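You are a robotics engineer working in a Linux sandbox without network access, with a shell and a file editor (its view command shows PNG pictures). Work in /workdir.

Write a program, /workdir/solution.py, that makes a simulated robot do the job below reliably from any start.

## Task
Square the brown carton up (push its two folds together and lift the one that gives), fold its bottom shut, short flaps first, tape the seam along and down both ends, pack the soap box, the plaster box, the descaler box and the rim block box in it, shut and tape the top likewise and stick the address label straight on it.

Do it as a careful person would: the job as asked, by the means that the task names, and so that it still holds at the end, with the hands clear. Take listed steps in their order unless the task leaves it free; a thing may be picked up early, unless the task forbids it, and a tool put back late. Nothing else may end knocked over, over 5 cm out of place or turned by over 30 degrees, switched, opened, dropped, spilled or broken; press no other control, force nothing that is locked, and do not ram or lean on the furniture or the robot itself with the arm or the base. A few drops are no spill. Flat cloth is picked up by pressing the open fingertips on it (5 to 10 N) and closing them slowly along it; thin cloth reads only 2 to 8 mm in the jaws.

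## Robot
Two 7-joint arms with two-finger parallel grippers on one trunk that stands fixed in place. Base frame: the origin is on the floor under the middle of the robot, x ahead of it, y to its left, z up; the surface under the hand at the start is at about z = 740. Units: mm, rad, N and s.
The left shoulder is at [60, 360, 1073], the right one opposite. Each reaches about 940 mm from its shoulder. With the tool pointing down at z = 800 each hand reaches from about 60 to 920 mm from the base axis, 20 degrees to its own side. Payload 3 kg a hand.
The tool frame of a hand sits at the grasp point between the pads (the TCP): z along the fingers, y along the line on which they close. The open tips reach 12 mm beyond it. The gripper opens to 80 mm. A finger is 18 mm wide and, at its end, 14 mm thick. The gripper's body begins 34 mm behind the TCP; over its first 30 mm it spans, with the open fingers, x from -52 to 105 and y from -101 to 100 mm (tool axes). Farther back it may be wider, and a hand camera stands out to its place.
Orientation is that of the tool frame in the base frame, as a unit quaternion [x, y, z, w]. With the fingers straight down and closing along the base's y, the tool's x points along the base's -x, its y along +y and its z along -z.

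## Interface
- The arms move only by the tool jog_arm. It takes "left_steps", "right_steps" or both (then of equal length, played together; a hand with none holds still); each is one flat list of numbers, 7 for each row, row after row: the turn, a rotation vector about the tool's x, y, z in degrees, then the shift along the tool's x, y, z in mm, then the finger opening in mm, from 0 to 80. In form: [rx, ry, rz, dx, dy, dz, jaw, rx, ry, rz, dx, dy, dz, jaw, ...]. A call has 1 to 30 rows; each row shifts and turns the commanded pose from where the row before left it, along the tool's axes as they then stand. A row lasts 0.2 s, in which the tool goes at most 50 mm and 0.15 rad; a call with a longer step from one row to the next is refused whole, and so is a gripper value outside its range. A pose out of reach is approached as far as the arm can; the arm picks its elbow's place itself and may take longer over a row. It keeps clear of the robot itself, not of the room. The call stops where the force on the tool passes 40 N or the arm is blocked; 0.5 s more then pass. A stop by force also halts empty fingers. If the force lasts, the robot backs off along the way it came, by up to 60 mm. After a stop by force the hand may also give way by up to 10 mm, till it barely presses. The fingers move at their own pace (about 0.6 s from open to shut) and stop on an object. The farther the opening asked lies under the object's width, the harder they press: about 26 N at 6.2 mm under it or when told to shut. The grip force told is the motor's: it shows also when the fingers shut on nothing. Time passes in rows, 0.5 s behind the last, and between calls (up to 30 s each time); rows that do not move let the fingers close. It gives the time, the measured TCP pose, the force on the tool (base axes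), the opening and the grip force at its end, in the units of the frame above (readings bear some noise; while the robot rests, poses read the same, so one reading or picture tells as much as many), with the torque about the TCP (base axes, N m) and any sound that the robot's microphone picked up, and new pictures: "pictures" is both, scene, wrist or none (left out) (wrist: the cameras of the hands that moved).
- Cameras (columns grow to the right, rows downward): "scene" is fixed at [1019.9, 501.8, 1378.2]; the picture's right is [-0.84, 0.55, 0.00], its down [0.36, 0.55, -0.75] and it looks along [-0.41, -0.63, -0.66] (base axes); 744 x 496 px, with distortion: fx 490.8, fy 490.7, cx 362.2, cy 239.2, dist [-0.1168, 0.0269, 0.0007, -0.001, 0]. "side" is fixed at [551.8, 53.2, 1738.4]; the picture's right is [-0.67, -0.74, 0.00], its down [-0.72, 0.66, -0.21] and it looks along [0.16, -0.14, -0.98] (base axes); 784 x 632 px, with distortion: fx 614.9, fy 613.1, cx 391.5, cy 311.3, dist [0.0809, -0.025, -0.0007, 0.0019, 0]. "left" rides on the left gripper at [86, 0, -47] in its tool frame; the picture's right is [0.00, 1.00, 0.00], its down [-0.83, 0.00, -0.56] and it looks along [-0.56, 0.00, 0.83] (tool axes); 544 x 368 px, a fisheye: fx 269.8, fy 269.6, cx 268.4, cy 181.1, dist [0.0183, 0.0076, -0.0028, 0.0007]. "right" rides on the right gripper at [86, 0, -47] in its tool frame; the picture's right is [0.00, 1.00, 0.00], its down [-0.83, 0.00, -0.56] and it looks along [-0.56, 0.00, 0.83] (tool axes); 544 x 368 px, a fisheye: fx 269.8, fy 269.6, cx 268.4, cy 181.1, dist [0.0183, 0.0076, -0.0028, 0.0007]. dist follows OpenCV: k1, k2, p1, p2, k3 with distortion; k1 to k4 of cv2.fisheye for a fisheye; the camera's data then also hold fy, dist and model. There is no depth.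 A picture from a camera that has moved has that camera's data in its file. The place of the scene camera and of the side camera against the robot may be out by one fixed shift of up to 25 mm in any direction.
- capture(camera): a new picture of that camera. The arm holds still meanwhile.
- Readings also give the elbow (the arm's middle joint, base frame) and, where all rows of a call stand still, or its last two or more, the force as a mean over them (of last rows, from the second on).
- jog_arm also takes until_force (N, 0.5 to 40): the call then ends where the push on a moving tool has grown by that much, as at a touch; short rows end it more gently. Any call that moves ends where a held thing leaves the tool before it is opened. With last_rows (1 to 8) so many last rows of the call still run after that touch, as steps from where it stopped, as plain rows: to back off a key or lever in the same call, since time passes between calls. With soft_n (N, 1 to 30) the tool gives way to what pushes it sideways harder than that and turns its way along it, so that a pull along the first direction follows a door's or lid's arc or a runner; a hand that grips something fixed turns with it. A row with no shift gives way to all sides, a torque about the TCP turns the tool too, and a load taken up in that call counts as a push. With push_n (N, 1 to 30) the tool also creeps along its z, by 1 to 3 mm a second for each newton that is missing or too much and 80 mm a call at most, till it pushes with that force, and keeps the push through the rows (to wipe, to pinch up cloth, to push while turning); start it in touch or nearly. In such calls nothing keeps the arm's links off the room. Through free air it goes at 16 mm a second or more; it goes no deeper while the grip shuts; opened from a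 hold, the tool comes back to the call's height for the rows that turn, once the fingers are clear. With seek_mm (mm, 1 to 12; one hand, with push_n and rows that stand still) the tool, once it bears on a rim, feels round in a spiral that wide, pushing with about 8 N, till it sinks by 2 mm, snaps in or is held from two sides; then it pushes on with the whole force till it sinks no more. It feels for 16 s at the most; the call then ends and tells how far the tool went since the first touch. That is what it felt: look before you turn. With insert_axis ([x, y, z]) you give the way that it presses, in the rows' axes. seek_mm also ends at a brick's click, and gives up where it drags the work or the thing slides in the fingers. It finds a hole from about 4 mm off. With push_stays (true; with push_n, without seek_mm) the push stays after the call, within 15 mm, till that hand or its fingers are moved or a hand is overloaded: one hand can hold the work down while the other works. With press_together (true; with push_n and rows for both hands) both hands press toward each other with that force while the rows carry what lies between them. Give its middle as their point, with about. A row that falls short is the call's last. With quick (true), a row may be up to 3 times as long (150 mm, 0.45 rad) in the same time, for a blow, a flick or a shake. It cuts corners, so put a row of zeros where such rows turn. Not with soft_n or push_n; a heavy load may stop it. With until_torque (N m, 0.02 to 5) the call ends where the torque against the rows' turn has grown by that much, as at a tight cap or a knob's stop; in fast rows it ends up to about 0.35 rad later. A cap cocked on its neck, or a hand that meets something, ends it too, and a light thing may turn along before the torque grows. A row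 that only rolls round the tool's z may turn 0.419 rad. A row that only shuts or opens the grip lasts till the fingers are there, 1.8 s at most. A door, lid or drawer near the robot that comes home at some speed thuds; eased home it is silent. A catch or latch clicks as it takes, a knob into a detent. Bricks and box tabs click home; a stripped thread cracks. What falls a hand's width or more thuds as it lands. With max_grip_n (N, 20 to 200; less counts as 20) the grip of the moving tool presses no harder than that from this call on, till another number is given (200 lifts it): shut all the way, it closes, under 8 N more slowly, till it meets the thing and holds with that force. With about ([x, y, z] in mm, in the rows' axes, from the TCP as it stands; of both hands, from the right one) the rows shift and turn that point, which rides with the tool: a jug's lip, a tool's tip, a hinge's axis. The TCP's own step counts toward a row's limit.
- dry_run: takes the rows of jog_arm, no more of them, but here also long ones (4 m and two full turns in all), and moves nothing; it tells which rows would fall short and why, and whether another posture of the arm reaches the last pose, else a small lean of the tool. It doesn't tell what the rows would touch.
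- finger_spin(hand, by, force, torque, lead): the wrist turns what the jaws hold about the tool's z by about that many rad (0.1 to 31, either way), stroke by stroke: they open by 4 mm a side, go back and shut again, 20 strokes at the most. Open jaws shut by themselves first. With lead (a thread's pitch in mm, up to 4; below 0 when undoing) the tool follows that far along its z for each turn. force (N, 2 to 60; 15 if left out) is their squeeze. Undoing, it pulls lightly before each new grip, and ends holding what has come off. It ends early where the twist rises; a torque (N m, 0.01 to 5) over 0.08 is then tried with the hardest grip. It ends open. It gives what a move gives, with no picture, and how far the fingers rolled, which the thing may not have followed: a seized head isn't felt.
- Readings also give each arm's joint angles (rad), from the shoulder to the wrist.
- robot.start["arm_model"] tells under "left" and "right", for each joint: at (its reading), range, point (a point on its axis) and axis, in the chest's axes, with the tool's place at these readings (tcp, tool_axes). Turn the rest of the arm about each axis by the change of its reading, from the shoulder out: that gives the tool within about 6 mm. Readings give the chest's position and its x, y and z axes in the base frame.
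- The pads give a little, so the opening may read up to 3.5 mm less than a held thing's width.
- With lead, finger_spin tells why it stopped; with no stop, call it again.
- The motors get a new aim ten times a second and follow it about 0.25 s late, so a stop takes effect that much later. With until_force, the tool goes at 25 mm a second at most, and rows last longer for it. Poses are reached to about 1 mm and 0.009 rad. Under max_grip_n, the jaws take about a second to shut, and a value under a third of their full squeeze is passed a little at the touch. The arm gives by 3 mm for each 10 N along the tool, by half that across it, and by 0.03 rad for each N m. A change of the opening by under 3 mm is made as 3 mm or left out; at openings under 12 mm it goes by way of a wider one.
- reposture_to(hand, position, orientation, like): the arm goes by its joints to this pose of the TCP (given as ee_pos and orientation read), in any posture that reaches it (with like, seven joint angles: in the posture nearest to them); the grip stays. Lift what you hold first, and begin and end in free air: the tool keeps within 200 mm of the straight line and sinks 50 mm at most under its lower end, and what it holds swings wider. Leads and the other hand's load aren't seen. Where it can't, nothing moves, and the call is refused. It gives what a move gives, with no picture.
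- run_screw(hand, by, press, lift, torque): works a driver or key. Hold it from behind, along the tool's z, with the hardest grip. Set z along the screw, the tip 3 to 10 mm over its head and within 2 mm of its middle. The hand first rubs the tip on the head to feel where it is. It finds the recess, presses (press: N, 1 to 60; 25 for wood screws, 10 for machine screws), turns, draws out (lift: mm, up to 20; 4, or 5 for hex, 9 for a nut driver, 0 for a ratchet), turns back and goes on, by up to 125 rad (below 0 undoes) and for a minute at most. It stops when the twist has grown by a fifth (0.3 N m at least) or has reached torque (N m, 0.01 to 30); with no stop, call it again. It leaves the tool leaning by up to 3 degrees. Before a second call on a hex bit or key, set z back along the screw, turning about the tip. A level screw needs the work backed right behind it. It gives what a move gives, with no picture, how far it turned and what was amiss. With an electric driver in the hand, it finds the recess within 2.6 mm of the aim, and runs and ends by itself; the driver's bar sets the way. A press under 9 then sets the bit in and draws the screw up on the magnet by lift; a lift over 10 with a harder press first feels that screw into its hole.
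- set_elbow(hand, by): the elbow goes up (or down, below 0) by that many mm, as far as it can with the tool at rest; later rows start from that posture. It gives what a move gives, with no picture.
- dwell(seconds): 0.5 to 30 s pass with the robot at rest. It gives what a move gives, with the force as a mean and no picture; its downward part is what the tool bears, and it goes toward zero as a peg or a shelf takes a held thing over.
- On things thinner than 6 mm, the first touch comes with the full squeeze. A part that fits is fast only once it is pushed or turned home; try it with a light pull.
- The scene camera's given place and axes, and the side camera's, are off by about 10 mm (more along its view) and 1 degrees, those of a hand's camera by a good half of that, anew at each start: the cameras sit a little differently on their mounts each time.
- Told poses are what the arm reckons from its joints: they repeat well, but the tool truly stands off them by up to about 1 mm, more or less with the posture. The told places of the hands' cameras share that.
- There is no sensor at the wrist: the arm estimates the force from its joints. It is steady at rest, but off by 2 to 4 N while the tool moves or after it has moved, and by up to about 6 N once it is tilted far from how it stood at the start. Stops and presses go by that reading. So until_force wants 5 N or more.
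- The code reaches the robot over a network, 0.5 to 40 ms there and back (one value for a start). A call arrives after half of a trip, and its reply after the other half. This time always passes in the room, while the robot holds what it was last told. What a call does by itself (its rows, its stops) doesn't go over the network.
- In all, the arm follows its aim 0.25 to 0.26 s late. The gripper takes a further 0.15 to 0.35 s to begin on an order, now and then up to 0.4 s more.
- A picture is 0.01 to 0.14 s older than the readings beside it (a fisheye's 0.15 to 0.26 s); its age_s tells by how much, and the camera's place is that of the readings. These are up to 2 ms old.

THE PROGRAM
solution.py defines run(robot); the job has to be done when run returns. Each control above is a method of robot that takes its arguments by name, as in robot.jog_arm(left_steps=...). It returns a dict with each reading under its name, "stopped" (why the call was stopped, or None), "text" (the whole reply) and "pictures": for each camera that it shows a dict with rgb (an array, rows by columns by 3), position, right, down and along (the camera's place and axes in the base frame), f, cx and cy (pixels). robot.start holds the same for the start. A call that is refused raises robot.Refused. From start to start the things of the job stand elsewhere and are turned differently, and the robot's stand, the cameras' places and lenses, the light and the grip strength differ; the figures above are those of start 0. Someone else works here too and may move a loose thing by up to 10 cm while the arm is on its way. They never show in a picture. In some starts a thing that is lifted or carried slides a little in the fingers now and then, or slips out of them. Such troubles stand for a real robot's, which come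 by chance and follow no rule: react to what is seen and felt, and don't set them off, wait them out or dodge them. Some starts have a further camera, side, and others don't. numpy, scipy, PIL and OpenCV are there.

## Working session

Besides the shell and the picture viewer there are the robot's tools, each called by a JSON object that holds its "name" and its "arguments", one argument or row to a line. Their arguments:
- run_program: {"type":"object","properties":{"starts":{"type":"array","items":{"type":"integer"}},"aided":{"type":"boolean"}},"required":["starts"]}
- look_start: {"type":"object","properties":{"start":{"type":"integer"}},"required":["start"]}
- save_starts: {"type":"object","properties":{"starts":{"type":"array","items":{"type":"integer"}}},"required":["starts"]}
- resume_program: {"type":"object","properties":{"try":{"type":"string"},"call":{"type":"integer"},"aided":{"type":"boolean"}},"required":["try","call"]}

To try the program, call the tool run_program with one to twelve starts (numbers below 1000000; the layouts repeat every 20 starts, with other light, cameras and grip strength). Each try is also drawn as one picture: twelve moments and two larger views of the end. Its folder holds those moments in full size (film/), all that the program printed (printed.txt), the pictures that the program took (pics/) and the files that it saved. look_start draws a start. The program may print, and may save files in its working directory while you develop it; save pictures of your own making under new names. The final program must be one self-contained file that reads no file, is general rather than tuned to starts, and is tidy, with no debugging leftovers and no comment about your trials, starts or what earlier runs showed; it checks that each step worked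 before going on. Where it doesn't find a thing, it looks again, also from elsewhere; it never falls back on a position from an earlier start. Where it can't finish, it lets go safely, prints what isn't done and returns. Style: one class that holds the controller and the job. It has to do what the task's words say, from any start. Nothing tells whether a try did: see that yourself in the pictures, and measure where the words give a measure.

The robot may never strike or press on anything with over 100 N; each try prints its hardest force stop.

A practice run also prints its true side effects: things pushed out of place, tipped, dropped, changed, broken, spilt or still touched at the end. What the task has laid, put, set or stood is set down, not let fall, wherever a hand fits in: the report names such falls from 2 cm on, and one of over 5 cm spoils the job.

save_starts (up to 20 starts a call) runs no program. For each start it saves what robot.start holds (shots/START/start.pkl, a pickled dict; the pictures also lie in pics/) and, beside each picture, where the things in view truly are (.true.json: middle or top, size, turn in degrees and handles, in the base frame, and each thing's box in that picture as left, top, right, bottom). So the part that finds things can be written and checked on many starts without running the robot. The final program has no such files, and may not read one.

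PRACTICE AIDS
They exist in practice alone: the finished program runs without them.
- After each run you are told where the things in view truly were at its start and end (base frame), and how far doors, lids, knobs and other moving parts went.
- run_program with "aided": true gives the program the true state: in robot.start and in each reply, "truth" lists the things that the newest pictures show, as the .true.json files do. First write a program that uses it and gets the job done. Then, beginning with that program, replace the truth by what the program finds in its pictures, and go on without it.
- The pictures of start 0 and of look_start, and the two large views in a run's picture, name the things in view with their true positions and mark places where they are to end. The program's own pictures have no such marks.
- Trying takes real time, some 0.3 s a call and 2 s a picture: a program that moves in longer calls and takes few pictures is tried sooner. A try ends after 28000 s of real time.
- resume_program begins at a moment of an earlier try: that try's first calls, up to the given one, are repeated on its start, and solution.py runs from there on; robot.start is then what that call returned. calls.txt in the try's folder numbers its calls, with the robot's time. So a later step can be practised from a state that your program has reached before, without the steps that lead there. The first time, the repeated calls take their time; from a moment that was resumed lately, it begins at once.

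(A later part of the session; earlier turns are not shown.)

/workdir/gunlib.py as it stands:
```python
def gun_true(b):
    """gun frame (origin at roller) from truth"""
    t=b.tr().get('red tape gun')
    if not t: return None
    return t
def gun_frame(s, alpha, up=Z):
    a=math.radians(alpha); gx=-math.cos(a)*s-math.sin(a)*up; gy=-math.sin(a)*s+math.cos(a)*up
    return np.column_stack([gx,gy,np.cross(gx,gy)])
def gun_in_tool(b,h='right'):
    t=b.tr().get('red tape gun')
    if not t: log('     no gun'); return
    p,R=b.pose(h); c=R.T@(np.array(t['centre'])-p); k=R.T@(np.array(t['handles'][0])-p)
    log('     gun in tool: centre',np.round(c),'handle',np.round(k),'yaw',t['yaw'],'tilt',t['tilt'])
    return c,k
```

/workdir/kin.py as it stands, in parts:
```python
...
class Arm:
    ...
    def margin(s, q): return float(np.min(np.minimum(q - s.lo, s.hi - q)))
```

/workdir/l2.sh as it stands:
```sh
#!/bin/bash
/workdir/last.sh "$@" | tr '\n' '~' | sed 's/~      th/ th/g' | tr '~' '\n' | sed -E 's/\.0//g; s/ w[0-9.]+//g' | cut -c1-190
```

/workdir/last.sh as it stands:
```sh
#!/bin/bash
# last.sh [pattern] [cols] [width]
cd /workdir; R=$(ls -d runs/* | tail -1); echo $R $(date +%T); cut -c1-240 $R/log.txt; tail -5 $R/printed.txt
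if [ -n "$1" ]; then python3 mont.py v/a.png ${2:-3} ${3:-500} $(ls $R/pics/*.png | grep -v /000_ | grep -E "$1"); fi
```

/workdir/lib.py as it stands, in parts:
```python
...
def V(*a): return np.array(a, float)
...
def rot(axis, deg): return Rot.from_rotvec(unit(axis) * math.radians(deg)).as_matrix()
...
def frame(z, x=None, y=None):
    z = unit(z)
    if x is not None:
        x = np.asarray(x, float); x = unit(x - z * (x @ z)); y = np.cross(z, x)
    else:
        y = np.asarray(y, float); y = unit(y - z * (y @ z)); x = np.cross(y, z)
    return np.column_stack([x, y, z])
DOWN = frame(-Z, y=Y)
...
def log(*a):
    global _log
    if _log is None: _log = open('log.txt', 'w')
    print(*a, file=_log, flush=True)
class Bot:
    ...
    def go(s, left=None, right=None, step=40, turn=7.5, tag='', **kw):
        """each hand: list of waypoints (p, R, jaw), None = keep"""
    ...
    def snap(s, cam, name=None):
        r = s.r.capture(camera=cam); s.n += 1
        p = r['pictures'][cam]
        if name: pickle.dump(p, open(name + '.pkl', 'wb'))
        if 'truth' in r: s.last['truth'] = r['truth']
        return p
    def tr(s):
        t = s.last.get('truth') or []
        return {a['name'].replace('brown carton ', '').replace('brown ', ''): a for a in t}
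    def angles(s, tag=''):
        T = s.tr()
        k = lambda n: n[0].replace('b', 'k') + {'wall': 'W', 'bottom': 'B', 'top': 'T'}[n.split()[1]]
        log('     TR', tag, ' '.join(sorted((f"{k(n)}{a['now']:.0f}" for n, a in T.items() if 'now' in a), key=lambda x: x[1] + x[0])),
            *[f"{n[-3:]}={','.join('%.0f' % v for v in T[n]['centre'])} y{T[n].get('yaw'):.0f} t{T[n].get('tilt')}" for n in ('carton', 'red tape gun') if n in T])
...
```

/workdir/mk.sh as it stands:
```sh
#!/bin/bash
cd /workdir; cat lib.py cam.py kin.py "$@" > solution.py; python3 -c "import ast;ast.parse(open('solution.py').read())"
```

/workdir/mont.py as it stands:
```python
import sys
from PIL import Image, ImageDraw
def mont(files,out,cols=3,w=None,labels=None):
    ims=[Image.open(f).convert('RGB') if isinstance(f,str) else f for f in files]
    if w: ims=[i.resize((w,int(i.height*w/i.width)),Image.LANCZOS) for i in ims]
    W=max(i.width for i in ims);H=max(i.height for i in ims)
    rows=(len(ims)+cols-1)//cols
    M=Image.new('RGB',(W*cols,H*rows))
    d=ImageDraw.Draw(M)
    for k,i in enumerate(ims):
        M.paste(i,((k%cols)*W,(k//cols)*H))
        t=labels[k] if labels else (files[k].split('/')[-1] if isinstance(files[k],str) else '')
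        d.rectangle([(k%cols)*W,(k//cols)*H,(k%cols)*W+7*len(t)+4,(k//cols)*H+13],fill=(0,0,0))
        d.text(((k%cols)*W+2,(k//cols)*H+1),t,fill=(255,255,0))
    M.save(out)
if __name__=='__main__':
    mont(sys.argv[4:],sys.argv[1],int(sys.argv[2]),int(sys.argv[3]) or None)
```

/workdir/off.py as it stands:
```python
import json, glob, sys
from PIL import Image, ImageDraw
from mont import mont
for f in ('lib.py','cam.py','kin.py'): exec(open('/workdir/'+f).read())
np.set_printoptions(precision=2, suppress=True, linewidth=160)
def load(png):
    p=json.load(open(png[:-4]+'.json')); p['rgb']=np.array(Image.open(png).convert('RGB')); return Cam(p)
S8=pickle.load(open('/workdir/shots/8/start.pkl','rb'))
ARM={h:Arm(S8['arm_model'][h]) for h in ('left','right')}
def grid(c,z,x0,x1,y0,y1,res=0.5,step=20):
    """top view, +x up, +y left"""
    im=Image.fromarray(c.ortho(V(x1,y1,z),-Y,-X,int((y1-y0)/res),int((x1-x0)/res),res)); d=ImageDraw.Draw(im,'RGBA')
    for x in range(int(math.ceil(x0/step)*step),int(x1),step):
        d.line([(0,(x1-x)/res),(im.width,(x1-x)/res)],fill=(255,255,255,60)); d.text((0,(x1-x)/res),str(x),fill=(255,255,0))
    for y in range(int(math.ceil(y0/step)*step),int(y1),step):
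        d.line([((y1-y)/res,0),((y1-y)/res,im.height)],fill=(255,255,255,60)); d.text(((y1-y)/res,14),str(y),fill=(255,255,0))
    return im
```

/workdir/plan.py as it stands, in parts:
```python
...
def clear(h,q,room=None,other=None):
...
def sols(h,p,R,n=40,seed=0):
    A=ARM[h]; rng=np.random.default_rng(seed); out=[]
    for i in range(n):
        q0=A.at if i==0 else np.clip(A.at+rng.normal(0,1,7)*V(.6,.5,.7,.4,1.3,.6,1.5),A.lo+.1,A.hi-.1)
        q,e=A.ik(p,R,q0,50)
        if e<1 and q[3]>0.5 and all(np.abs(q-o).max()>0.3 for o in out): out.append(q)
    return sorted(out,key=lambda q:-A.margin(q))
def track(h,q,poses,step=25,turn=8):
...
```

```bash
cd /workdir
cat > p1.py <<'E'
from plan import *
print(ARM['left'].lo,ARM['left'].hi,ARM['left'].at); print(ARM['right'].lo,ARM['right'].hi,ARM['right'].at)
for h,y in (('left',-62),('right',-298)):
  for pitch in (0,15,30):
    for cam in (1,-1):
        # standing pose first, then track back to the lying pose
        R0=rot(Y,pitch)@frame(X,x=cam*Z); p0=V(568,y,828)
        R1=rot(Y,90)@R0; p1=V(680,y,906)
        S=sols(h,p0,R0,n=40)
        out=[]
        for q in S[:6]:
            Q,wst=track(h,q,[(p0+V(0,0,70),R0),(V(620,y,930),rot(Y,45)@R0),(p1+V(0,0,30),R1),(p1,R1)])
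            out.append(f"   q={q} m={ARM[h].margin(q):.2f} cl={clear(h,q)} -> err{wst:.0f} q={Q[-1]}")
        print(h,pitch,cam); print('\n'.join(out[:3]))
E
python3 p1.py
```

```text
[-2.86 -1.73 -2.86  0.1  -2.86 -0.58 -3.65] [2.86 1.73 2.86 3.04 2.86 3.12 2.08] [ 0.27  0.04  0.09  2.15 -0.    0.96  0.36]
[-2.86 -1.73 -2.86  0.1  -2.86 -0.58 -3.65] [2.86 1.73 2.86 3.04 2.86 3.12 2.08] [ 0.02 -0.15  0.06  2.21  0.01  1.09  0.08]
left 0 1
   q=[ 1.35  0.86 -0.45  1.96 -1.99  1.11 -0.18] m=0.87 cl=(52, 'box-table') -> err0 q=[ 0.46  0.83  0.2   1.26 -0.17  1.07 -2.47]
   q=[ 0.92  0.78 -0.    1.99 -2.19  1.35 -0.3 ] m=0.68 cl=(52, 'box-table') -> err0 q=[ 0.29  0.87  0.45  1.25 -0.38  1.1  -2.37]
   q=[-1.3  -1.26  2.13  1.93 -1.63  0.62 -0.06] m=0.47 cl=(52, 'box-table') -> err1 q=[-2.33 -0.84  2.83  1.26  0.26  1.08 -2.67]
left 0 -1
   q=[ 0.87  0.78  0.06  1.99 -2.21  1.38 -3.46] m=0.19 cl=(20, 'cam-table') -> err482 q=[-0.11  1.54  1.63  1.19 -1.56  1.63 -3.62]
   q=[-1.14 -1.6   1.89  1.94 -1.3   0.29 -3.25] m=0.12 cl=(20, 'cam-table') -> err1333 q=[-2.83 -0.35  2.83  1.99  0.44  0.7  -3.62]
   q=[ 0.54  0.83  0.39  2.02 -2.38  1.54 -3.58] m=0.07 cl=(20, 'cam-table') -> err482 q=[-0.11  1.54  1.63  1.19 -1.56  1.63 -3.62]
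left 15 1
   q=[ 1.1   0.7  -0.25  1.98 -2.04  0.92 -0.35] m=0.82 cl=(70, 'box-table') -> err0 q=[ 0.43  1.09  0.3   0.77 -0.12  1.52 -2.52]
   q=[ 0.8   0.68  0.07  2.   -2.13  1.07 -0.42] m=0.73 cl=(70, 'box-table') -> err0 q=[ 0.35  1.12  0.49  0.77 -0.29  1.53 -2.47]
   q=[-1.41 -1.07  2.16  1.93 -1.74  0.42 -0.15] m=0.65 cl=(70, 'box-table') -> err1 q=[-2.45 -1.1   2.83  0.76  0.4   1.55 -2.68]
left 15 -1
   q=[-1.2  -1.53  1.82  1.94 -1.32 -0.01 -3.33] m=0.19 cl=(43, 'cam-table') -> err1284 q=[-2.83 -0.42  2.83  1.81  0.11  0.84 -3.62]
   q=[-1.42 -1.45  2.31  1.7   1.72 -0.49 -0.15] m=0.08 cl=(43, 'cam-table') -> err953 q=[-2.71 -1.1   2.83  0.35  2.83 -0.55 -2.91]
   q=[ 0.75  0.68  0.13  2.01 -2.15  1.09 -3.58] m=0.07 cl=(43, 'cam-table') -> err543 q=[ 0.14  1.59  1.8   0.72 -1.55  1.87 -3.62]
left 30 1
   q=[ 1.02  0.65 -0.25  1.95 -1.91  0.63 -0.54] m=0.96 cl=(86, 'box-table') -> err187 q=[ 0.46  1.26  0.28  0.63 -0.01  1.96 -2.54]
   q=[ 0.69  0.63  0.12  1.97 -1.99  0.79 -0.61] m=0.87 cl=(86, 'box-table') -> err244 q=[ 0.49  1.44  0.29  0.14 -0.02  2.01 -2.54]
   q=[ 0.01  0.88  0.86  2.03 -2.25  1.17 -0.83] m=0.62 cl=(86, 'box-table') -> err356 q=[ 0.57  1.65  0.29  0.13 -0.06  2.27 -2.56]
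left 30 -1
   q=[ 1.84  1.32 -0.96  2.03  0.87 -0.16  0.66] m=0.41 cl=(66, 'cam-table') -> err452 q=[0.61 1.7  0.24 0.13 0.   2.41 0.61]
   q=[-1.3  -1.31  2.14  2.08  0.58 -0.18  0.93] m=0.40 cl=(66, 'cam-table') -> err241 q=[-2.68 -1.58  2.83  0.13  0.52  2.14  0.61]
   q=[-1.3  -1.33  2.18  2.01  0.98 -0.16  0.56] m=0.40 cl=(66, 'cam-table') -> err207 q=[-2.64 -1.43  2.83  0.33  0.46  2.04  0.6 ]
right 0 1
   q=[-1.64 -1.11  2.22  2.54 -2.45  1.15  0.74] m=0.42 cl=(52, 'box-table') -> err469 q=[-2.83 -0.97  2.81  0.85 -2.83 -0.55 -0.01]
   q=[-1.94 -0.82  2.39  2.58 -2.59  1.36  0.49] m=0.28 cl=(52, 'box-table') -> err469 q=[-2.83 -0.97  2.81  0.85 -2.83 -0.55 -0.01]
   q=[ 0.97  0.69 -0.59  2.59 -2.68  1.45  0.35] m=0.18 cl=(52, 'box-table') -> err470 q=[ 0.23  0.98 -0.34  0.83 -2.83 -0.55 -0.01]
right 0 -1
   q=[-1.39  1.43  0.94  2.56  2.52  1.27  2.05] m=0.03 cl=(20, 'cam-table') -> err980 q=[-0.88  1.7   1.82  2.82  2.83  2.33  0.76]
right 15 1

right 15 -1

right 30 1

right 30 -1
```

```bash
cd /workdir && cat > p1.py <<'E'
from plan import *
for yaw,c in ((-75,V(680,-190,740)),(-60,V(690,-200,740)),(-45,V(700,-200,740))):
 u=rot(Z,yaw)@X; w=np.cross(Z,u)
 for h,sg in (('left',-1),('right',1)):
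  for pitch in (0,12):
    for cam in (1,-1):
        R0=rot(-u,pitch)@frame(w,x=cam*Z); p0=c+sg*118*u-112*w+88*Z
        R1=rot(-u,90)@R0; p1=c+sg*118*u+Z*245
        S=sols(h,p0,R0,n=40)
        out=[]
        for q in S[:6]:
            Q,wst=track(h,q,[(p0+V(0,0,70),R0),(c+sg*118*u-90*w+240*Z,rot(-u,45)@R0),(p1+V(0,0,30),R1),(p1,R1)])
            if wst<5 and abs(q[2])<2: out.append(f"   q={q} m={ARM[h].margin(q):.2f} cl={clear(h,q)} -> q={Q[-1]}")
        print(yaw,h,pitch,cam,len(S),*out[:1])
E
python3 p1.py
```

```text
-75 left 0 1 5    q=[ 0.99  0.9   0.08  1.76 -1.84  1.5  -0.48] m=0.83 cl=(71, 'box-table') -> q=[ 0.3   0.72  0.48  1.31 -0.33  1.19 -2.08]
-75 left 0 -1 0
-75 left 12 1 5    q=[ 0.9   0.81  0.14  1.81 -1.78  1.32 -0.55] m=0.92 cl=(84, 'box-table') -> q=[ 0.28  0.86  0.54  1.08 -0.23  1.41 -2.15]
-75 left 12 -1 4    q=[ 2.09  1.7  -1.24  1.91  0.14  0.38  1.76] m=0.03 cl=(63, 'cam-table') -> q=[ 0.94  0.88 -0.61  1.06  0.6   1.5   0.64]
-75 right 0 1 5
-75 right 0 -1 3    q=[-0.18  0.57  0.09  2.52  2.77  1.5  -3.17] m=0.09 cl=(-15, 'cam-table') -> q=[ 0.01  0.4   0.09  1.75 -0.04  0.99 -0.15]
-75 right 12 1 2
-75 right 12 -1 2    q=[-0.03  0.46 -0.01  2.5   2.82  1.19 -3.08] m=0.04 cl=(5, 'cam-table') -> q=[-0.03  0.53  0.16  1.52 -0.11  1.31 -0.11]
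-60 left 0 1 4    q=[ 1.06  1.12  0.1   1.34 -1.58  1.68 -0.69] m=0.61 cl=(71, 'hand-table') -> q=[ 0.27  0.74  0.58  1.31 -0.41  1.2  -1.74]
-60 left 0 -1 2    q=[-1.23 -1.7   1.92  1.42 -0.15  1.02  2.  ] m=0.03 cl=(47, 'cam-table') -> q=[-1.98 -0.79  2.43  1.3   0.51  1.23  0.95]
-60 left 12 1 4    q=[ 0.98  1.02  0.17  1.42 -1.51  1.53 -0.71] m=0.71 cl=(82, 'hand-table') -> q=[ 0.21  0.83  0.66  1.19 -0.28  1.32 -1.83]
-60 left 12 -1 4    q=[-1.19 -1.7   1.86  1.51  0.15  0.91  1.78] m=0.03 cl=(63, 'cam-table') -> q=[-2.04 -0.88  2.36  1.16  0.76  1.45  0.86]
-60 right 0 1 7
-60 right 0 -1 5    q=[-0.39  0.66  0.16  2.27  2.33  1.35 -3.06] m=0.53 cl=(-17, 'cam-table') -> q=[ 0.11  0.52 -0.03  1.56  0.02  1.06 -0.45]
-60 right 12 1 9
-60 right 12 -1 3    q=[-0.02  0.56 -0.14  2.29  2.41  1.19 -2.88] m=0.46 cl=(-5, 'cam-table') -> q=[ 0.34  0.68 -0.32  1.31  0.11  1.38 -0.5 ]
-45 left 0 1 0
-45 left 0 -1 0
-45 left 12 1 4    q=[ 1.12  1.48  0.1   0.56 -1.31  1.81 -1.01] m=0.25 cl=(74, 'box-table') -> q=[ 0.18  0.81  0.72  1.28 -0.31  1.22 -1.52]
-45 left 12 -1 3    q=[ 1.39  1.55 -0.73  0.64 -0.49  1.62  2.03] m=0.05 cl=(49, 'cam-table') -> q=[ 0.85  0.7  -0.27  1.28  0.41  1.24  1.27]
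-45 right 0 1 5
-45 right 0 -1 3    q=[-0.43  0.79  0.17  1.99  1.99  1.3  -2.86] m=0.79 cl=(-17, 'cam-table') -> q=[ 0.23  0.65 -0.18  1.35  0.12  1.15 -0.74]
-45 right 12 1 4
-45 right 12 -1 6    q=[-0.66  0.77  0.47  2.    1.84  0.9  -2.83] m=0.82 cl=(-5, 'cam-table') -> q=[ 0.13  0.8   0.01  1.07 -0.13  1.44 -0.62]
```

```bash
cd /workdir
cat > e9.py <<'E'
sn=lambda a:math.sin(math.radians(a)); cs=lambda a:math.cos(math.radians(a))
def square_path(c,u,JW=50):
    w=np.cross(Z,u); B=c+120*u+3.5*Z; C=B+170*u
    def hand(sg,P,t,e=9):
        R=rot(w,sg*t)@frame(-Z,x=-sg*u); return (P-R@V(e,0,12),R,JW)
    e=lambda th:-cs(th)*u+sn(th)*Z
    n=lambda th:sn(th)*u+cs(th)*Z
    L=lambda th,t,d,s=240,o=0,ed=9: hand(-1,B+e(th)*s-n(th)*o+u*d,t,ed)
    Rr=lambda th,t,d,s: hand(1,C+e(th)*s+n(th)*3.5-u*d,t)
    R0=lambda d,z,t=7: hand(1,C-u*d+(z-3.5)*Z,t)
    return L,Rr,R0,hand,B,C
def run(robot):
    b = Bot(robot); b.snap('scene')
    def ang():
        T=b.tr(); c=T['carton']; log(f"      th={180-T['back wall']['now']:.1f} tilt {c['tilt']} at {c['centre']} yaw {c['yaw']}"); return 180-T['back wall']['now']
    k=b.tr()['carton']; u=rot(Z,k['yaw'])@X; c=V(*k['centre'][:2],740); w=np.cross(Z,u)
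    L,Rr,R0,hand,B,C=square_path(c,u)
    up=lambda a,z:(a[0]+z*Z,)+a[1:]
    b.go(left=[up(L(0,9,-9),70),L(0,9,-9)],right=[R0(-9,70),R0(-9,9)],step=40)
    b.go(left=L(0,9,10),right=R0(10,9),step=5)
    b.go(left=[L(6,12,10),L(18,18,9),L(30,25,3)],right=[R0(10,9),R0(9,7),R0(3,6,10)],step=8); ang()
    b.verbose=True
    for th,s in ((36,20),(42,50),(50,85),(60,115),(75,120),(90,120)):
        b.go(left=L(th,th-5 if th<90 else 90,1),right=Rr(th,max(th-18,(th-40)*1.8),0,s if th<90 else 129),step=8,tag=f'th{th}'); a=ang()
    if a<75: return
    b.snap('scene')
    mid=B+85*u+120*Z
    cl=lambda sg,d,dz=0: hand(sg,mid+sg*u*(88.5-d)+dz*Z,90,0)
    b.go(left=[cl(-1,1,100),cl(-1,2,40),cl(-1,4,0)],right=[cl(1,0),cl(1,2),cl(1,4)],step=8,tag='slide'); ang()
    b.go(left=cl(-1,5),right=cl(1,5),step=8,tag='clamp',pictures='scene'); ang()
    def carry(M,Q):
        return [(M+Q@(p-mid),Q@R,j) for p,R,j in (cl(-1,5),cl(1,5))]
    goal=V(680,-200,740+135.5); Qy=rot(Z,-90-k['yaw'])
    W=[carry(mid+70*Z,np.eye(3))]+[carry(mid+70*Z+(goal+58*Z-mid-70*Z)*f,rot(Z,(-90-k['yaw'])*f)@rot(-u,90*f)) for f in np.linspace(0,1,7)[1:]]
    b.go(left=[a[0] for a in W],right=[a[1] for a in W],step=15,turn=6,tag='flip',pictures='scene'); ang()
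    W=carry(goal+1*Z,Qy@rot(-u,90))
    b.go(left=W[0],right=W[1],step=8,tag='down'); ang(); b.angles()
    b.go(left=(W[0][0]+Y*30,),right=(W[1][0]-Y*30,),step=5,tag='open',pictures='scene'); ang(); b.angles()
    b.go(left=(W[0][0]+Y*80+Z*120,),right=(W[1][0]-Y*80+Z*120,),tag='away'); b.snap('side'); ang(); b.angles()
E
./mk.sh e9.py
```

```text
(no output)
```

{"name": "resume_program", "arguments": {
  "try": "008_start8",
  "call": 5,
  "aided": true
}}

```text
start 8: the program ran to its end; ended at 47 s after 18 calls; force stops 1, the hardest at 45 N; side effects: none; picture: runs/014_start8/film.png
truly, at the start (base frame, mm): brown carton middle [760.0, -165.0, 742.0], turned -90.0 degrees; soap box middle [770.0, 40.0, 755.0], turned -87.0 degrees; brown carton inside top [715.0, -165.0, 828.0], turned -90.0 degrees; plaster box middle [770.0, 165.0, 753.0], turned -94.0 degrees; descaler box middle [675.0, 40.0, 757.0], turned -92.0 degrees; rim block box middle [675.0, 165.0, 756.0], turned -85.0 degrees; address label middle [895.0, 70.0, 815.0], turned -90.0 degrees; brown carton back bottom flap middle [666.0, -335.0, 752.0], turned to 0.0 degrees (shut 90.0, open 0.0); brown carton right bottom flap middle [670.0, -370.0, 745.0], turned to -0.0 degrees (shut 90.0, open 0.0); brown carton back wall middle [760.0, -335.0, 752.0], turned to 178.0 degrees (shut 90.0, open 0.0); brown carton front bottom flap middle [666.0, -165.0, 742.0], turned to 0.0 degrees (shut 90.0, open 0.0); brown carton right wall middle [760.0, -370.0, 745.0], turned to 2.0 degrees (shut 90.0, open 0.0); brown carton left bottom flap middle [670.0, -130.0, 749.0], turned to 0.0 degrees (shut 90.0, open 0.0); brown carton left wall middle [760.0, -130.0, 749.0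], turned to 2.0 degrees (shut 90.0, open 0.0); label feeder middle [921.0, 70.0, 777.0], turned -90.0 degrees; brown carton back top flap middle [854.0, -335.0, 752.0], turned to 0.0 degrees (shut 90.0, open 0.0)
truly, at the end (base frame, mm): brown carton middle [711.0, -110.0, 876.0], turned -163.0 degrees; soap box middle [770.0, 40.0, 755.0], turned -87.0 degrees; brown carton inside top [736.0, -193.0, 921.0], turned -163.0 degrees; plaster box middle [770.0, 165.0, 753.0], turned -94.0 degrees; descaler box middle [675.0, 40.0, 757.0], turned -92.0 degrees; rim block box middle [675.0, 165.0, 756.0], turned -85.0 degrees; address label middle [895.0, 70.0, 815.0], turned -90.0 degrees; brown carton front bottom flap middle [711.0, -110.0, 970.0], turned to 0.2 degrees (shut 90.0, open 0.0); brown carton back bottom flap middle [757.0, -277.0, 970.0], turned to -0.0 degrees (shut 90.0, open 0.0); brown carton back wall middle [757.0, -277.0, 876.0], turned to 91.6 degrees (shut 90.0, open 0.0); brown carton right bottom flap middle [618.0, -229.0, 966.0], turned to 0.0 degrees (shut 90.0, open 0.0); brown carton right wall middle [618.0, -229.0, 876.0], turned to 88.4 degrees (shut 90.0, open 0.0); brown carton front top flap middle [711.0, -111.0, 783.0], turned to 1.2 degrees (shut 90.0, open 0.0); brown carton back top flap middle [757.0, -277.0, 783.0], turned to 0.3 degrees (shut 90.0, open 0.0); brown carton right top flap middle [617.0, -229.0, 787.0], turned to -0.1 degrees (shut 90.0, open 0.0); brown carton left bottom flap middle [851.0, -158.0, 966.0], turned to -0.0 degrees (shut 90.0, open 0.0)
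truly, parts that move: brown carton back bottom flap turns from 90 (shut) to 0 (open) degrees: 0 at the start, 0 to 0 on the way, -0 at the end; brown carton right bottom flap turns from 90 (shut) to 0 (open) degrees: -0 at the start, -0 to -0 on the way, 0 at the end; brown carton back wall turns from 90 (shut) to 0 (open) degrees: 178 at the start, 53.7 to 178 on the way, 91.6 at the end; brown carton front bottom flap turns from 90 (shut) to 0 (open) degrees: 0 at the start, 0 to 0.2 on the way, 0.2 at the end; brown carton right wall turns from 90 (shut) to 0 (open) degrees: 2 at the start, 2 to 126.3 on the way, 88.4 at the end; brown carton left bottom flap turns from 90 (shut) to 0 (open) degrees: 0 at the start, 0 to 0 on the way, -0 at the end; brown carton left wall turns from 90 (shut) to 0 (open) degrees: 2 at the start, 2 to 126.3 on the way, 88.4 at the end; brown carton back top flap turns from 90 (shut) to 0 (open) degrees: 0 at the start, 0 to 0.3 on the way, 0.3 at the end
```

```bash
cd /workdir && sed -i 's/cut -c1-240/cut -c1-400/' last.sh && sed -i 's/cut -c1-190/sed -E "s\/ T [^ ]*\/\/g" | cut -c1-260/' l2.sh && ./l2.sh 'scene|side' 3 500
```

```text
runs/014_start8 22:52:25
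[2] 16s  | l 697,-48,755 F -2.9,1.6,-0.4 | r 673,-496,761 F -1.3,-0.3,2.7
[3] 17s  | l 700,-58,754 err 3,8,-0/1 F -1,19.4,0.2 | r 673,-486,762 err -2,-9,2/1 F -1.3,-16,-1
[4] 21s  | l 697,-86,871 err 2,3,1/0 F -1.5,7.4,-2.2 | r 674,-486,755 err -1,-2,-1/0 F 0.5,-4.4,-1.6 th=30.4 tilt 30 at [689, -200, 802] yaw -93
[5] 22s th36 | l 697,-95,894 err 3,5,3/0 F 0.6,11.4,2.5 q 0.5,0.8,0,1.3,0.7,0.8,1.6 | r 674,-480,767 err -1,-6,0/1 F 1.2,-9.2,-1.5 q -0.2,0.7,-0.1,1.8,0.5,0.7,1 th=41.7 tilt 37 at [689, -202, 813] yaw -93
[6] 24s th42 | l 699,-106,916 err 5,9,8/0 F -1.7,21.3,11.1 q 0.5,0.8,0.1,1.3,0.7,0.8,1.6 | r 675,-467,791 err -1,-12,4/1 F -1.2,-22.7,3.8 q -0.2,0.7,-0,1.8,0.6,0.8,0.9
     resync left
     resync right th=58.6 tilt 44 at [691, -203, 826] yaw -93
[7] 25s th50 STOP:stopped in row 5 (right hand): the force on the tool passed  | l 698,-125,934 err 5,14,4/2 F 2.3,5.9,-2.7 q 0.5,0.8,0.1,1.3,0.8,0.8,1.5 | r 677,-458,815 err 0,-19,-1/2 F -0.6,-2,0.1 q -0.3,0.7,0,1.8,0.6,0.9,0.9 th=74.6 tilt 51 at [690, -212, 
[8] 27s th60 | l 694,-170,961 err 3,3,10/1 F 3.6,13.8,11 q 0.4,0.9,0.3,1.3,1,0.8,1.4 | r 677,-437,849 F 1.4,-2.7,1.1 q -0.4,0.6,0.1,1.8,0.8,1.1,0.8 th=102.5 tilt 64 at [688, -235, 850] yaw -92
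[9] 29s th75 | l 686,-232,971 F 1,4.9,-3.3 q 0.4,1,0.4,1.1,1.1,0.7,1.2 | r 676,-463,859 F 0.8,-0.1,-0.8 q -0.6,0.8,0.2,1.6,0.9,1.4,0.7 th=115.2 tilt 71 at [682, -285, 854] yaw -93
[10] 32s th90 | l 684,-297,974 F 2,1.8,-3.7 q 0.5,1.3,0.6,0.7,1.3,0.8,1.1 | r 673,-492,864 F -0.4,-0.4,-1.2 q -0.7,1.1,0.3,1.3,1,1.8,0.7 th=126.3 tilt 77 at [680, -339, 858] yaw -92
[12] 35s slide | l 682,-293,910 err -2,2,47/0 F 1.8,1.8,-4.1 q 0.5,1.5,0.6,0.5,1.2,0.9,1.1 | r 674,-490,864 F 0.5,-1.4,-1.3 q -0.7,1.1,0.3,1.3,1,1.8,0.7
     resync left th=120.9 tilt 73 at [683, -325, 859] yaw -93
[13] 36s clamp | l 680,-293,897 err -4,4,33/0 F -0.5,4,-4.9 q 0.5,1.6,0.7,0.4,1.1,0.9,1.1 | r 674,-489,864 F -0.7,-0.8,0 q -0.7,1.1,0.3,1.3,1,1.8,0.7
     resync left th=120.4 tilt 71 at [685, -323, 857] yaw -95
[14] 41s flip | l 678,-125,937 err -2,-20,4/10 F 1.6,3.7,-4.6 q -0,1,0.7,1.5,1.5,0.9,2.1 | r 680,-317,934 err -0,-21,0/9 F -1,-1.9,0.7 q -0.1,0.8,-0.2,1.7,1.5,1.8,2.1
     resync left
     resync right th=112.7 tilt 88 at [678, -141, 896] yaw -172
[15] 42s down | l 678,-124,935 err -2,-19,58/10 F 0.6,2.8,-3.9 q 0,1,0.6,1.5,1.6,1,2.1 | r 680,-314,929 err -0,-19,53/9 F -0.8,-1,-0.3 q 0.1,0.8,-0.4,1.7,1.6,2,2.1
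     resync left
     resync right th=113.3 tilt 88 at [680, -139, 892] yaw -173
     TR  fB0 kB-0 rB0 fT1 kT0 rT-0 kW67 lW113 rW113 ton=680,-139,892 y-173 t88
[16] 46s open | l 679,-75,877 F 1.8,1.3,-1.6 q -0,1,0.6,1.5,1.5,1,2 | r 679,-325,876 F -1.1,0.5,0.7 q 0,0.9,-0.4,1.6,1.6,2,2 th=88.4 tilt 90 at [711, -110, 876] yaw -163
     TR  fB0 kB-0 rB0 fT1 kT0 rT-0 kW92 lW88 rW88 ton=711,-110,876 y-163 t90
[17] 47s away | l 678,-52,935 err -2,-27,-61/0 F 1.7,3,-3.9 q -0.2,0.9,0.7,1.6,1.5,1,2.1 | r 679,-348,928 err -1,28,-68/0 F 0,1.2,0.9 q 0,0.8,-0.4,1.6,1.6,2,2.1
     resync left
     resync right th=88.4 tilt 90 at [711, -110, 876] yaw -163
     TR  fB0 kB-0 lB-0 rB0 fT1 kT0 rT-0 kW92 rW88 ton=711,-110,876 y-163 t90
```

```bash
cd /workdir
cat > sq.py <<'E'
sn=lambda a:math.sin(math.radians(a)); cs=lambda a:math.cos(math.radians(a))
up=lambda a,z:(a[0]+z*Z,)+tuple(a[1:])
def ang(b):
    T=b.tr(); c=T['carton']; a=180-T['back wall']['now'] if 'back wall' in T else T['left wall']['now']
    log(f"      th={a:.1f} tilt {c['tilt']} at {c['centre']} yaw {c['yaw']}"); return a
def drag(b,goal):
    for i in range(3):
        b.snap('scene'); k=b.tr()['carton']; u=rot(Z,k['yaw'])@X; c=V(*k['centre'][:2],740)
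        d=goal-c; dy=-90-k['yaw']
        if np.linalg.norm(d)<10 and abs(dy)<3: return
        m=c+85*u; R=rot(Z,-dy)@DOWN; m2=goal-85*Y
        b.go(right=[(m+Z*80,R,80),(m+Z*21.5,R,80)],left=(V(560,150,1000),DOWN,50))
        b.go(right=(m+(m2-m)*1.3+Z*21.5,rot(Z,dy*1.3)@R,80),step=12,turn=2,tag='drag')
        b.go(right=up(b.cmd['right'],80)); ang(b)
def square(b,goal,psi,JW=50):
    k=b.tr()['carton']; u=rot(Z,k['yaw'])@X; c=V(*k['centre'][:2],740); w=np.cross(Z,u); B=c+120*u+3.5*Z
    def hand(sg,P,t,e=-9):
        R=rot(w,sg*t)@frame(-Z,x=sg*u); return (P-R@V(e,0,12),R,JW)
    L=lambda be,t,d: hand(-1,B+(-cs(be)*u+sn(be)*Z)*(240-d),t)
    R_=lambda be,t,d: hand(1,B+(cs(be)*u+sn(be)*Z)*(170-d),t)
    b.go(left=[up(L(0,7,-9),70),L(0,7,-9)],right=[up(R_(1.9,7,-9),70),R_(1.9,7,-9)],step=40)
    b.go(left=L(0,7,10),right=R_(1.9,7,10),step=5)
    b.go(left=[L(0,7,10),L(0,7,9),L(0,7,3)],right=[R_(9,10,10),R_(22,15,9),R_(36,20,2)],step=8); ang(b)
    for bl,br in ((12,42),(25,48),(38,54),(52,58),(66,62),(67,45),(68,28),(68,12),(68,2)):
        b.go(left=L(bl,min(40,7+bl*.8),0),right=R_(br,min(40,max(20+bl*.4,0),24+br*.5),0),step=10,tag=f'{bl} {br}',pictures='scene' if br==62 else None); a=ang(b)
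    if a<55: return False
    mid=B+85*u+126*Z
    cl=lambda sg,d,dz=0: hand(sg,mid+sg*u*(88.5-d)+dz*Z,90,0)
    b.go(right=[hand(1,B+185*u+30*Z,27),hand(1,B+190*u+90*Z,60),cl(1,-4)],step=15); ang(b)
    b.go(left=[L(78,55,0),hand(-1,B+232*Z-3.5*u,70)],step=8,tag='up'); ang(b)
    b.verbose=True
    b.go(left=[cl(-1,0,60),cl(-1,0)],step=10,tag='slide',pictures='scene'); ang(b)
    b.go(left=cl(-1,4),right=cl(1,4),step=3,tag='clamp'); ang(b)
    def carry(M,Q): return [(M+Q@(p-mid),Q@R,j) for p,R,j in (cl(-1,4),cl(1,4))]
    dy=-90-k['yaw']-psi; goal=goal+135.5*Z+rot(Z,-psi)@X*6
    W=[carry(mid+60*Z,np.eye(3))]+[carry(mid+60*Z+(goal+58*Z-mid-60*Z)*f,rot(Z,dy*f)@rot(-u,90*f)) for f in np.linspace(0,1,7)[1:]]
    b.go(left=[a[0] for a in W],right=[a[1] for a in W],step=15,turn=6,tag='flip',pictures='scene'); ang(b)
    Q=rot(Z,dy); W=carry(goal+0*Z,Q@rot(-u,90)); v=Q@u
    b.go(left=W[0],right=W[1],step=8,tag='down'); ang(b); b.angles()
    b.go(left=(W[0][0]-v*20,),right=(W[1][0]+v*20,),step=5,tag='open',pictures='scene'); ang(b); b.angles()
    b.go(left=(W[0][0]-v*50+Z*150,),right=(W[1][0]+v*50+Z*150,),tag='away'); b.snap('side'); ang(b); b.angles()
    return True
E
cat > e9.py <<'E'
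def run(robot):
    b = Bot(robot)
    drag(b,V(655,-172,740))
    square(b,V(680,-225,740),10)
E
./mk.sh sq.py e9.py
```

```text
(no output)
```

{"name": "resume_program", "arguments": {
  "try": "008_start8",
  "call": 5,
  "aided": true
}}

```text
start 8: the program ran to its end; ended at 67 s after 33 calls; force stops 3, the hardest at 80 N; side effects: none; picture: runs/015_start8/film.png
truly, at the start (base frame, mm): brown carton middle [760.0, -165.0, 742.0], turned -90.0 degrees; soap box middle [770.0, 40.0, 755.0], turned -87.0 degrees; brown carton inside top [715.0, -165.0, 828.0], turned -90.0 degrees; plaster box middle [770.0, 165.0, 753.0], turned -94.0 degrees; descaler box middle [675.0, 40.0, 757.0], turned -92.0 degrees; rim block box middle [675.0, 165.0, 756.0], turned -85.0 degrees; address label middle [895.0, 70.0, 815.0], turned -90.0 degrees; brown carton back bottom flap middle [666.0, -335.0, 752.0], turned to 0.0 degrees (shut 90.0, open 0.0); brown carton right bottom flap middle [670.0, -370.0, 745.0], turned to -0.0 degrees (shut 90.0, open 0.0); brown carton back wall middle [760.0, -335.0, 752.0], turned to 178.0 degrees (shut 90.0, open 0.0); brown carton front bottom flap middle [666.0, -165.0, 742.0], turned to 0.0 degrees (shut 90.0, open 0.0); brown carton right wall middle [760.0, -370.0, 745.0], turned to 2.0 degrees (shut 90.0, open 0.0); brown carton left bottom flap middle [670.0, -130.0, 749.0], turned to 0.0 degrees (shut 90.0, open 0.0); brown carton left wall middle [760.0, -130.0, 749.0], turned to 2.0 degrees (shut 90.0, open 0.0); label feeder middle [921.0, 70.0, 777.0], turned -90.0 degrees; brown carton back top flap middle [854.0, -335.0, 752.0], turned to 0.0 degrees (shut 90.0, open 0.0)
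truly, at the end (base frame, mm): brown carton middle [699.0, -141.0, 876.0], turned 172.0 degrees; soap box middle [770.0, 40.0, 755.0], turned -87.0 degrees; brown carton inside top [687.0, -227.0, 921.0], turned 172.0 degrees; plaster box middle [770.0, 165.0, 753.0], turned -94.0 degrees; descaler box middle [675.0, 40.0, 757.0], turned -92.0 degrees; rim block box middle [675.0, 165.0, 756.0], turned -85.0 degrees; address label middle [895.0, 70.0, 815.0], turned -90.0 degrees; brown carton front bottom flap middle [699.0, -141.0, 970.0], turned to 0.1 degrees (shut 90.0, open 0.0); brown carton back bottom flap middle [656.0, -309.0, 970.0], turned to 0.0 degrees (shut 90.0, open 0.0); brown carton back wall middle [656.0, -309.0, 876.0], turned to 96.9 degrees (shut 90.0, open 0.0); brown carton left bottom flap middle [798.0, -241.0, 966.0], turned to 0.0 degrees (shut 90.0, open 0.0); brown carton right bottom flap middle [556.0, -208.0, 966.0], turned to 0.1 degrees (shut 90.0, open 0.0); brown carton left wall middle [798.0, -241.0, 876.0], turned to 83.1 degrees (shut 90.0, open 0.0); brown carton right wall middle [556.0, -208.0, 876.0], turned to 83.1 degrees (shut 90.0, open 0.0); brown carton front top flap middle [699.0, -141.0, 783.0], turned to 0.1 degrees (shut 90.0, open 0.0); brown carton back top flap middle [656.0, -309.0, 783.0], turned to -0.0 degrees (shut 90.0, open 0.0)
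truly, parts that move: brown carton back bottom flap turns from 90 (shut) to 0 (open) degrees: 0 at the start, 0 to 0 on the way, 0 at the end; brown carton right bottom flap turns from 90 (shut) to 0 (open) degrees: -0 at the start, -0 to 0.1 on the way, 0.1 at the end; brown carton back wall turns from 90 (shut) to 0 (open) degrees: 178 at the start, 51.7 to 178 on the way, 96.9 at the end; brown carton front bottom flap turns from 90 (shut) to 0 (open) degrees: 0 at the start, 0 to 0.1 on the way, 0.1 at the end; brown carton right wall turns from 90 (shut) to 0 (open) degrees: 2 at the start, 2 to 110.1 on the way, 83.1 at the end; brown carton left bottom flap turns from 90 (shut) to 0 (open) degrees: 0 at the start, 0 to 0 on the way, 0 at the end; brown carton left wall turns from 90 (shut) to 0 (open) degrees: 2 at the start, 2 to 128.3 on the way, 83.1 at the end; brown carton back top flap turns from 90 (shut) to 0 (open) degrees: 0 at the start, 0 to 0 on the way, -0 at the end
```

```bash
cd /workdir && ./l2.sh 'scene|side' 3 500
```

```text
runs/015_start8 22:58:12
[2] 14s  STOP:stopped in row 15 (right hand): the force on the tool passed | l 560,150,1000 F -1.3,1.3,-1 | r 686,-271,766 err 0,1,4/0 F 0.7,0.4,2.4
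[3] 16s drag | r 647,-253,765 err 1,-0,4/0 F 2.2,-1.7,8
[4] 16s  | r 645,-253,842 F 1.1,0.4,0.3 th=2 tilt 0 at [665, -174, 742] yaw -95
[6] 18s  STOP:stopped in row 3 (right hand): the force on the tool passed  | l 560,150,1000 F -1.4,1.7,-2.8 | r 657,-259,766 err -0,-0,4/1 F 2.2,0.5,3
[7] 19s drag | r 655,-256,765 err 1,0,4/0 F 1.8,-1.2,7.5
[8] 20s  | r 653,-257,840 F 0,-0.6,0.4 th=2 tilt 0 at [662, -172, 742] yaw -93
[10] 22s  STOP:stopped in row 3 (right hand): the force on the tool passed  | l 560,150,1000 F -1.6,2.4,-2.5 | r 657,-257,766 err -0,-0,4/1 F -0.5,0.7,2.3
[11] 23s drag | r 655,-257,765 err 1,0,4/0 F 0.4,0.7,8.1
[12] 24s  | r 654,-257,841 F 0.8,-1.6,0.6 th=2 tilt 0 at [661, -172, 742] yaw -93
[13] 27s  | l 668,-33,756 F -1,1.8,0.6 | r 645,-481,760 F -0.1,-0.1,0.7
[14] 29s  | l 670,-44,754 err 3,8,-0/1 F -1.2,19.5,-0.7 | r 645,-471,760 err -1,-9,0/1 F -0.2,-17.8,1
[15] 32s  | l 668,-43,754 err 0,2,-0/0 F -0.9,5.8,-1.1 | r 647,-442,851 err 0,-2,0/0 F -0.1,-5.6,1.3 th=35.6 tilt 0 at [660, -173, 742] yaw -93
[16] 33s 12 42 | l 668,-44,802 F -1.1,2.9,-3.2 | r 648,-432,864 F 1.2,-2.4,-0.5 th=51.9 tilt 11 at [660, -173, 768] yaw -93
[17] 35s 25 48 | l 667,-61,852 F -2,6.4,-5.1 | r 648,-420,875 F 0.1,-1.9,-0.1 th=71.9 tilt 25 at [660, -182, 793] yaw -93
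[18] 37s 38 54 | l 665,-88,896 F -0.3,5.1,-3.6 | r 649,-406,886 F -0.4,-1.3,-0.1 th=91.5 tilt 38 at [658, -196, 816] yaw -93
[19] 38s 52 58 | l 663,-129,936 F -0.5,3.7,-3.5 | r 649,-396,891 F 1,-2.3,0.1 th=110.1 tilt 52 at [658, -216, 836] yaw -93
[20] 40s 66 62 | l 660,-179,966 F 0.9,3.3,-4 | r 650,-386,897 F -0.4,-1,-0.6 th=128.3 tilt 66 at [656, -242, 851] yaw -93
[21] 42s 67 45 | l 660,-183,968 F -1.1,3,-3.3 | r 648,-427,867 F -0.5,0.2,0.4 th=112.2 tilt 67 at [656, -243, 852] yaw -93
[22] 44s 68 28 | l 660,-187,970 F -1.1,4.5,-2.2 | r 646,-456,826 F -0.1,0.7,1 th=96.2 tilt 68 at [656, -245, 853] yaw -93
[23] 45s 68 12 | l 660,-187,970 F -1.9,4.9,-0.3 | r 645,-473,784 F -0.2,-2.5,2 th=80.4 tilt 67 at [656, -245, 853] yaw -93
[24] 46s 68 2 | l 660,-187,971 F -2.2,5.7,1 | r 644,-475,756 F -0.7,-1.9,0 th=70.8 tilt 68 at [656, -245, 854] yaw -93
[25] 49s  | r 646,-486,879 err 1,-5,9/4 F 1.3,-2.5,24.1 th=66.2 tilt 66 at [656, -247, 853] yaw -93
[26] 53s up | l 656,-274,971 F 1.3,3.9,-3.9 th=88.5 tilt 89 at [654, -293, 863] yaw -93
[27] 56s slide | l 655,-277,869 F -0.2,4.4,-1.3 q 0.2,1.7,1.3,0.9,0.5,0.6,-2.1 th=87.1 tilt 87 at [654, -291, 863] yaw -93
[28] 57s clamp | l 656,-279,869 F -0.2,6.2,-3.8 q 0.2,1.6,1.2,0.9,0.6,0.6,-2.1 | r 646,-480,878 err 1,-7,9/5 F -0.1,-9.2,23.3 q -1.2,1.2,0.9,1.6,0.5,1.4,-2.2 th=84.9 tilt 85 at [654, -294, 863] yaw -94
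[29] 62s flip | l 706,-127,933 err 3,4,-0/1 F 1.4,8.9,-3.6 q -0.1,1.3,0.9,1.2,0.9,0.9,-0.6 | r 669,-325,933 err -0,-4,-1/0 F -1.4,-7.2,-2.4 q -1,0.9,0.8,1.9,1,1.2,-0.8 th=84.5 tilt 90 at [699, -140, 933] yaw 171
[30] 64s down | l 706,-128,876 err 3,4,1/0 F 2.5,8.8,-1.6 q -0.1,1.4,0.9,1.1,0.9,1,-0.6 | r 669,-325,875 err -0,-4,-0/0 F -1.5,-4.7,-1.1 q -1,1,0.8,1.8,1,1.2,-0.9 th=84 tilt 90 at [699, -141, 876] yaw 172
     TR  fB0 kB0 lB0 fT0 kT0 lT0 kW96 lW84 rW84 ton=699,-141,876 y172 t90
[31] 66s open | l 706,-111,876 F 1.3,2.3,-3.4 q -0.1,1.4,0.9,1.1,0.9,1,-0.6 | r 666,-341,875 F 0.6,0.3,0.1 q -1,1,0.8,1.8,1,1.2,-0.9 th=83.1 tilt 90 at [699, -141, 876] yaw 172
     TR  fB0 kB0 lB0 fT0 kT-0 lT0 kW97 lW83 rW83 ton=699,-141,876 y172 t90
[32] 67s away | l 711,-82,1025 F 2.4,2.2,-2.8 q -0.2,1.1,1,1.4,0.9,1,-0.5 | r 660,-371,1026 F 0.7,0,-0.6 q -1.1,0.7,0.9,1.9,1.1,1.3,-0.7 th=83.1 tilt 90 at [699, -141, 876] yaw 172
     TR  fB0 kB0 lB0 rB0 fT0 kT-0 kW97 lW83 rW83 ton=699,-141,876 y172 t90
```

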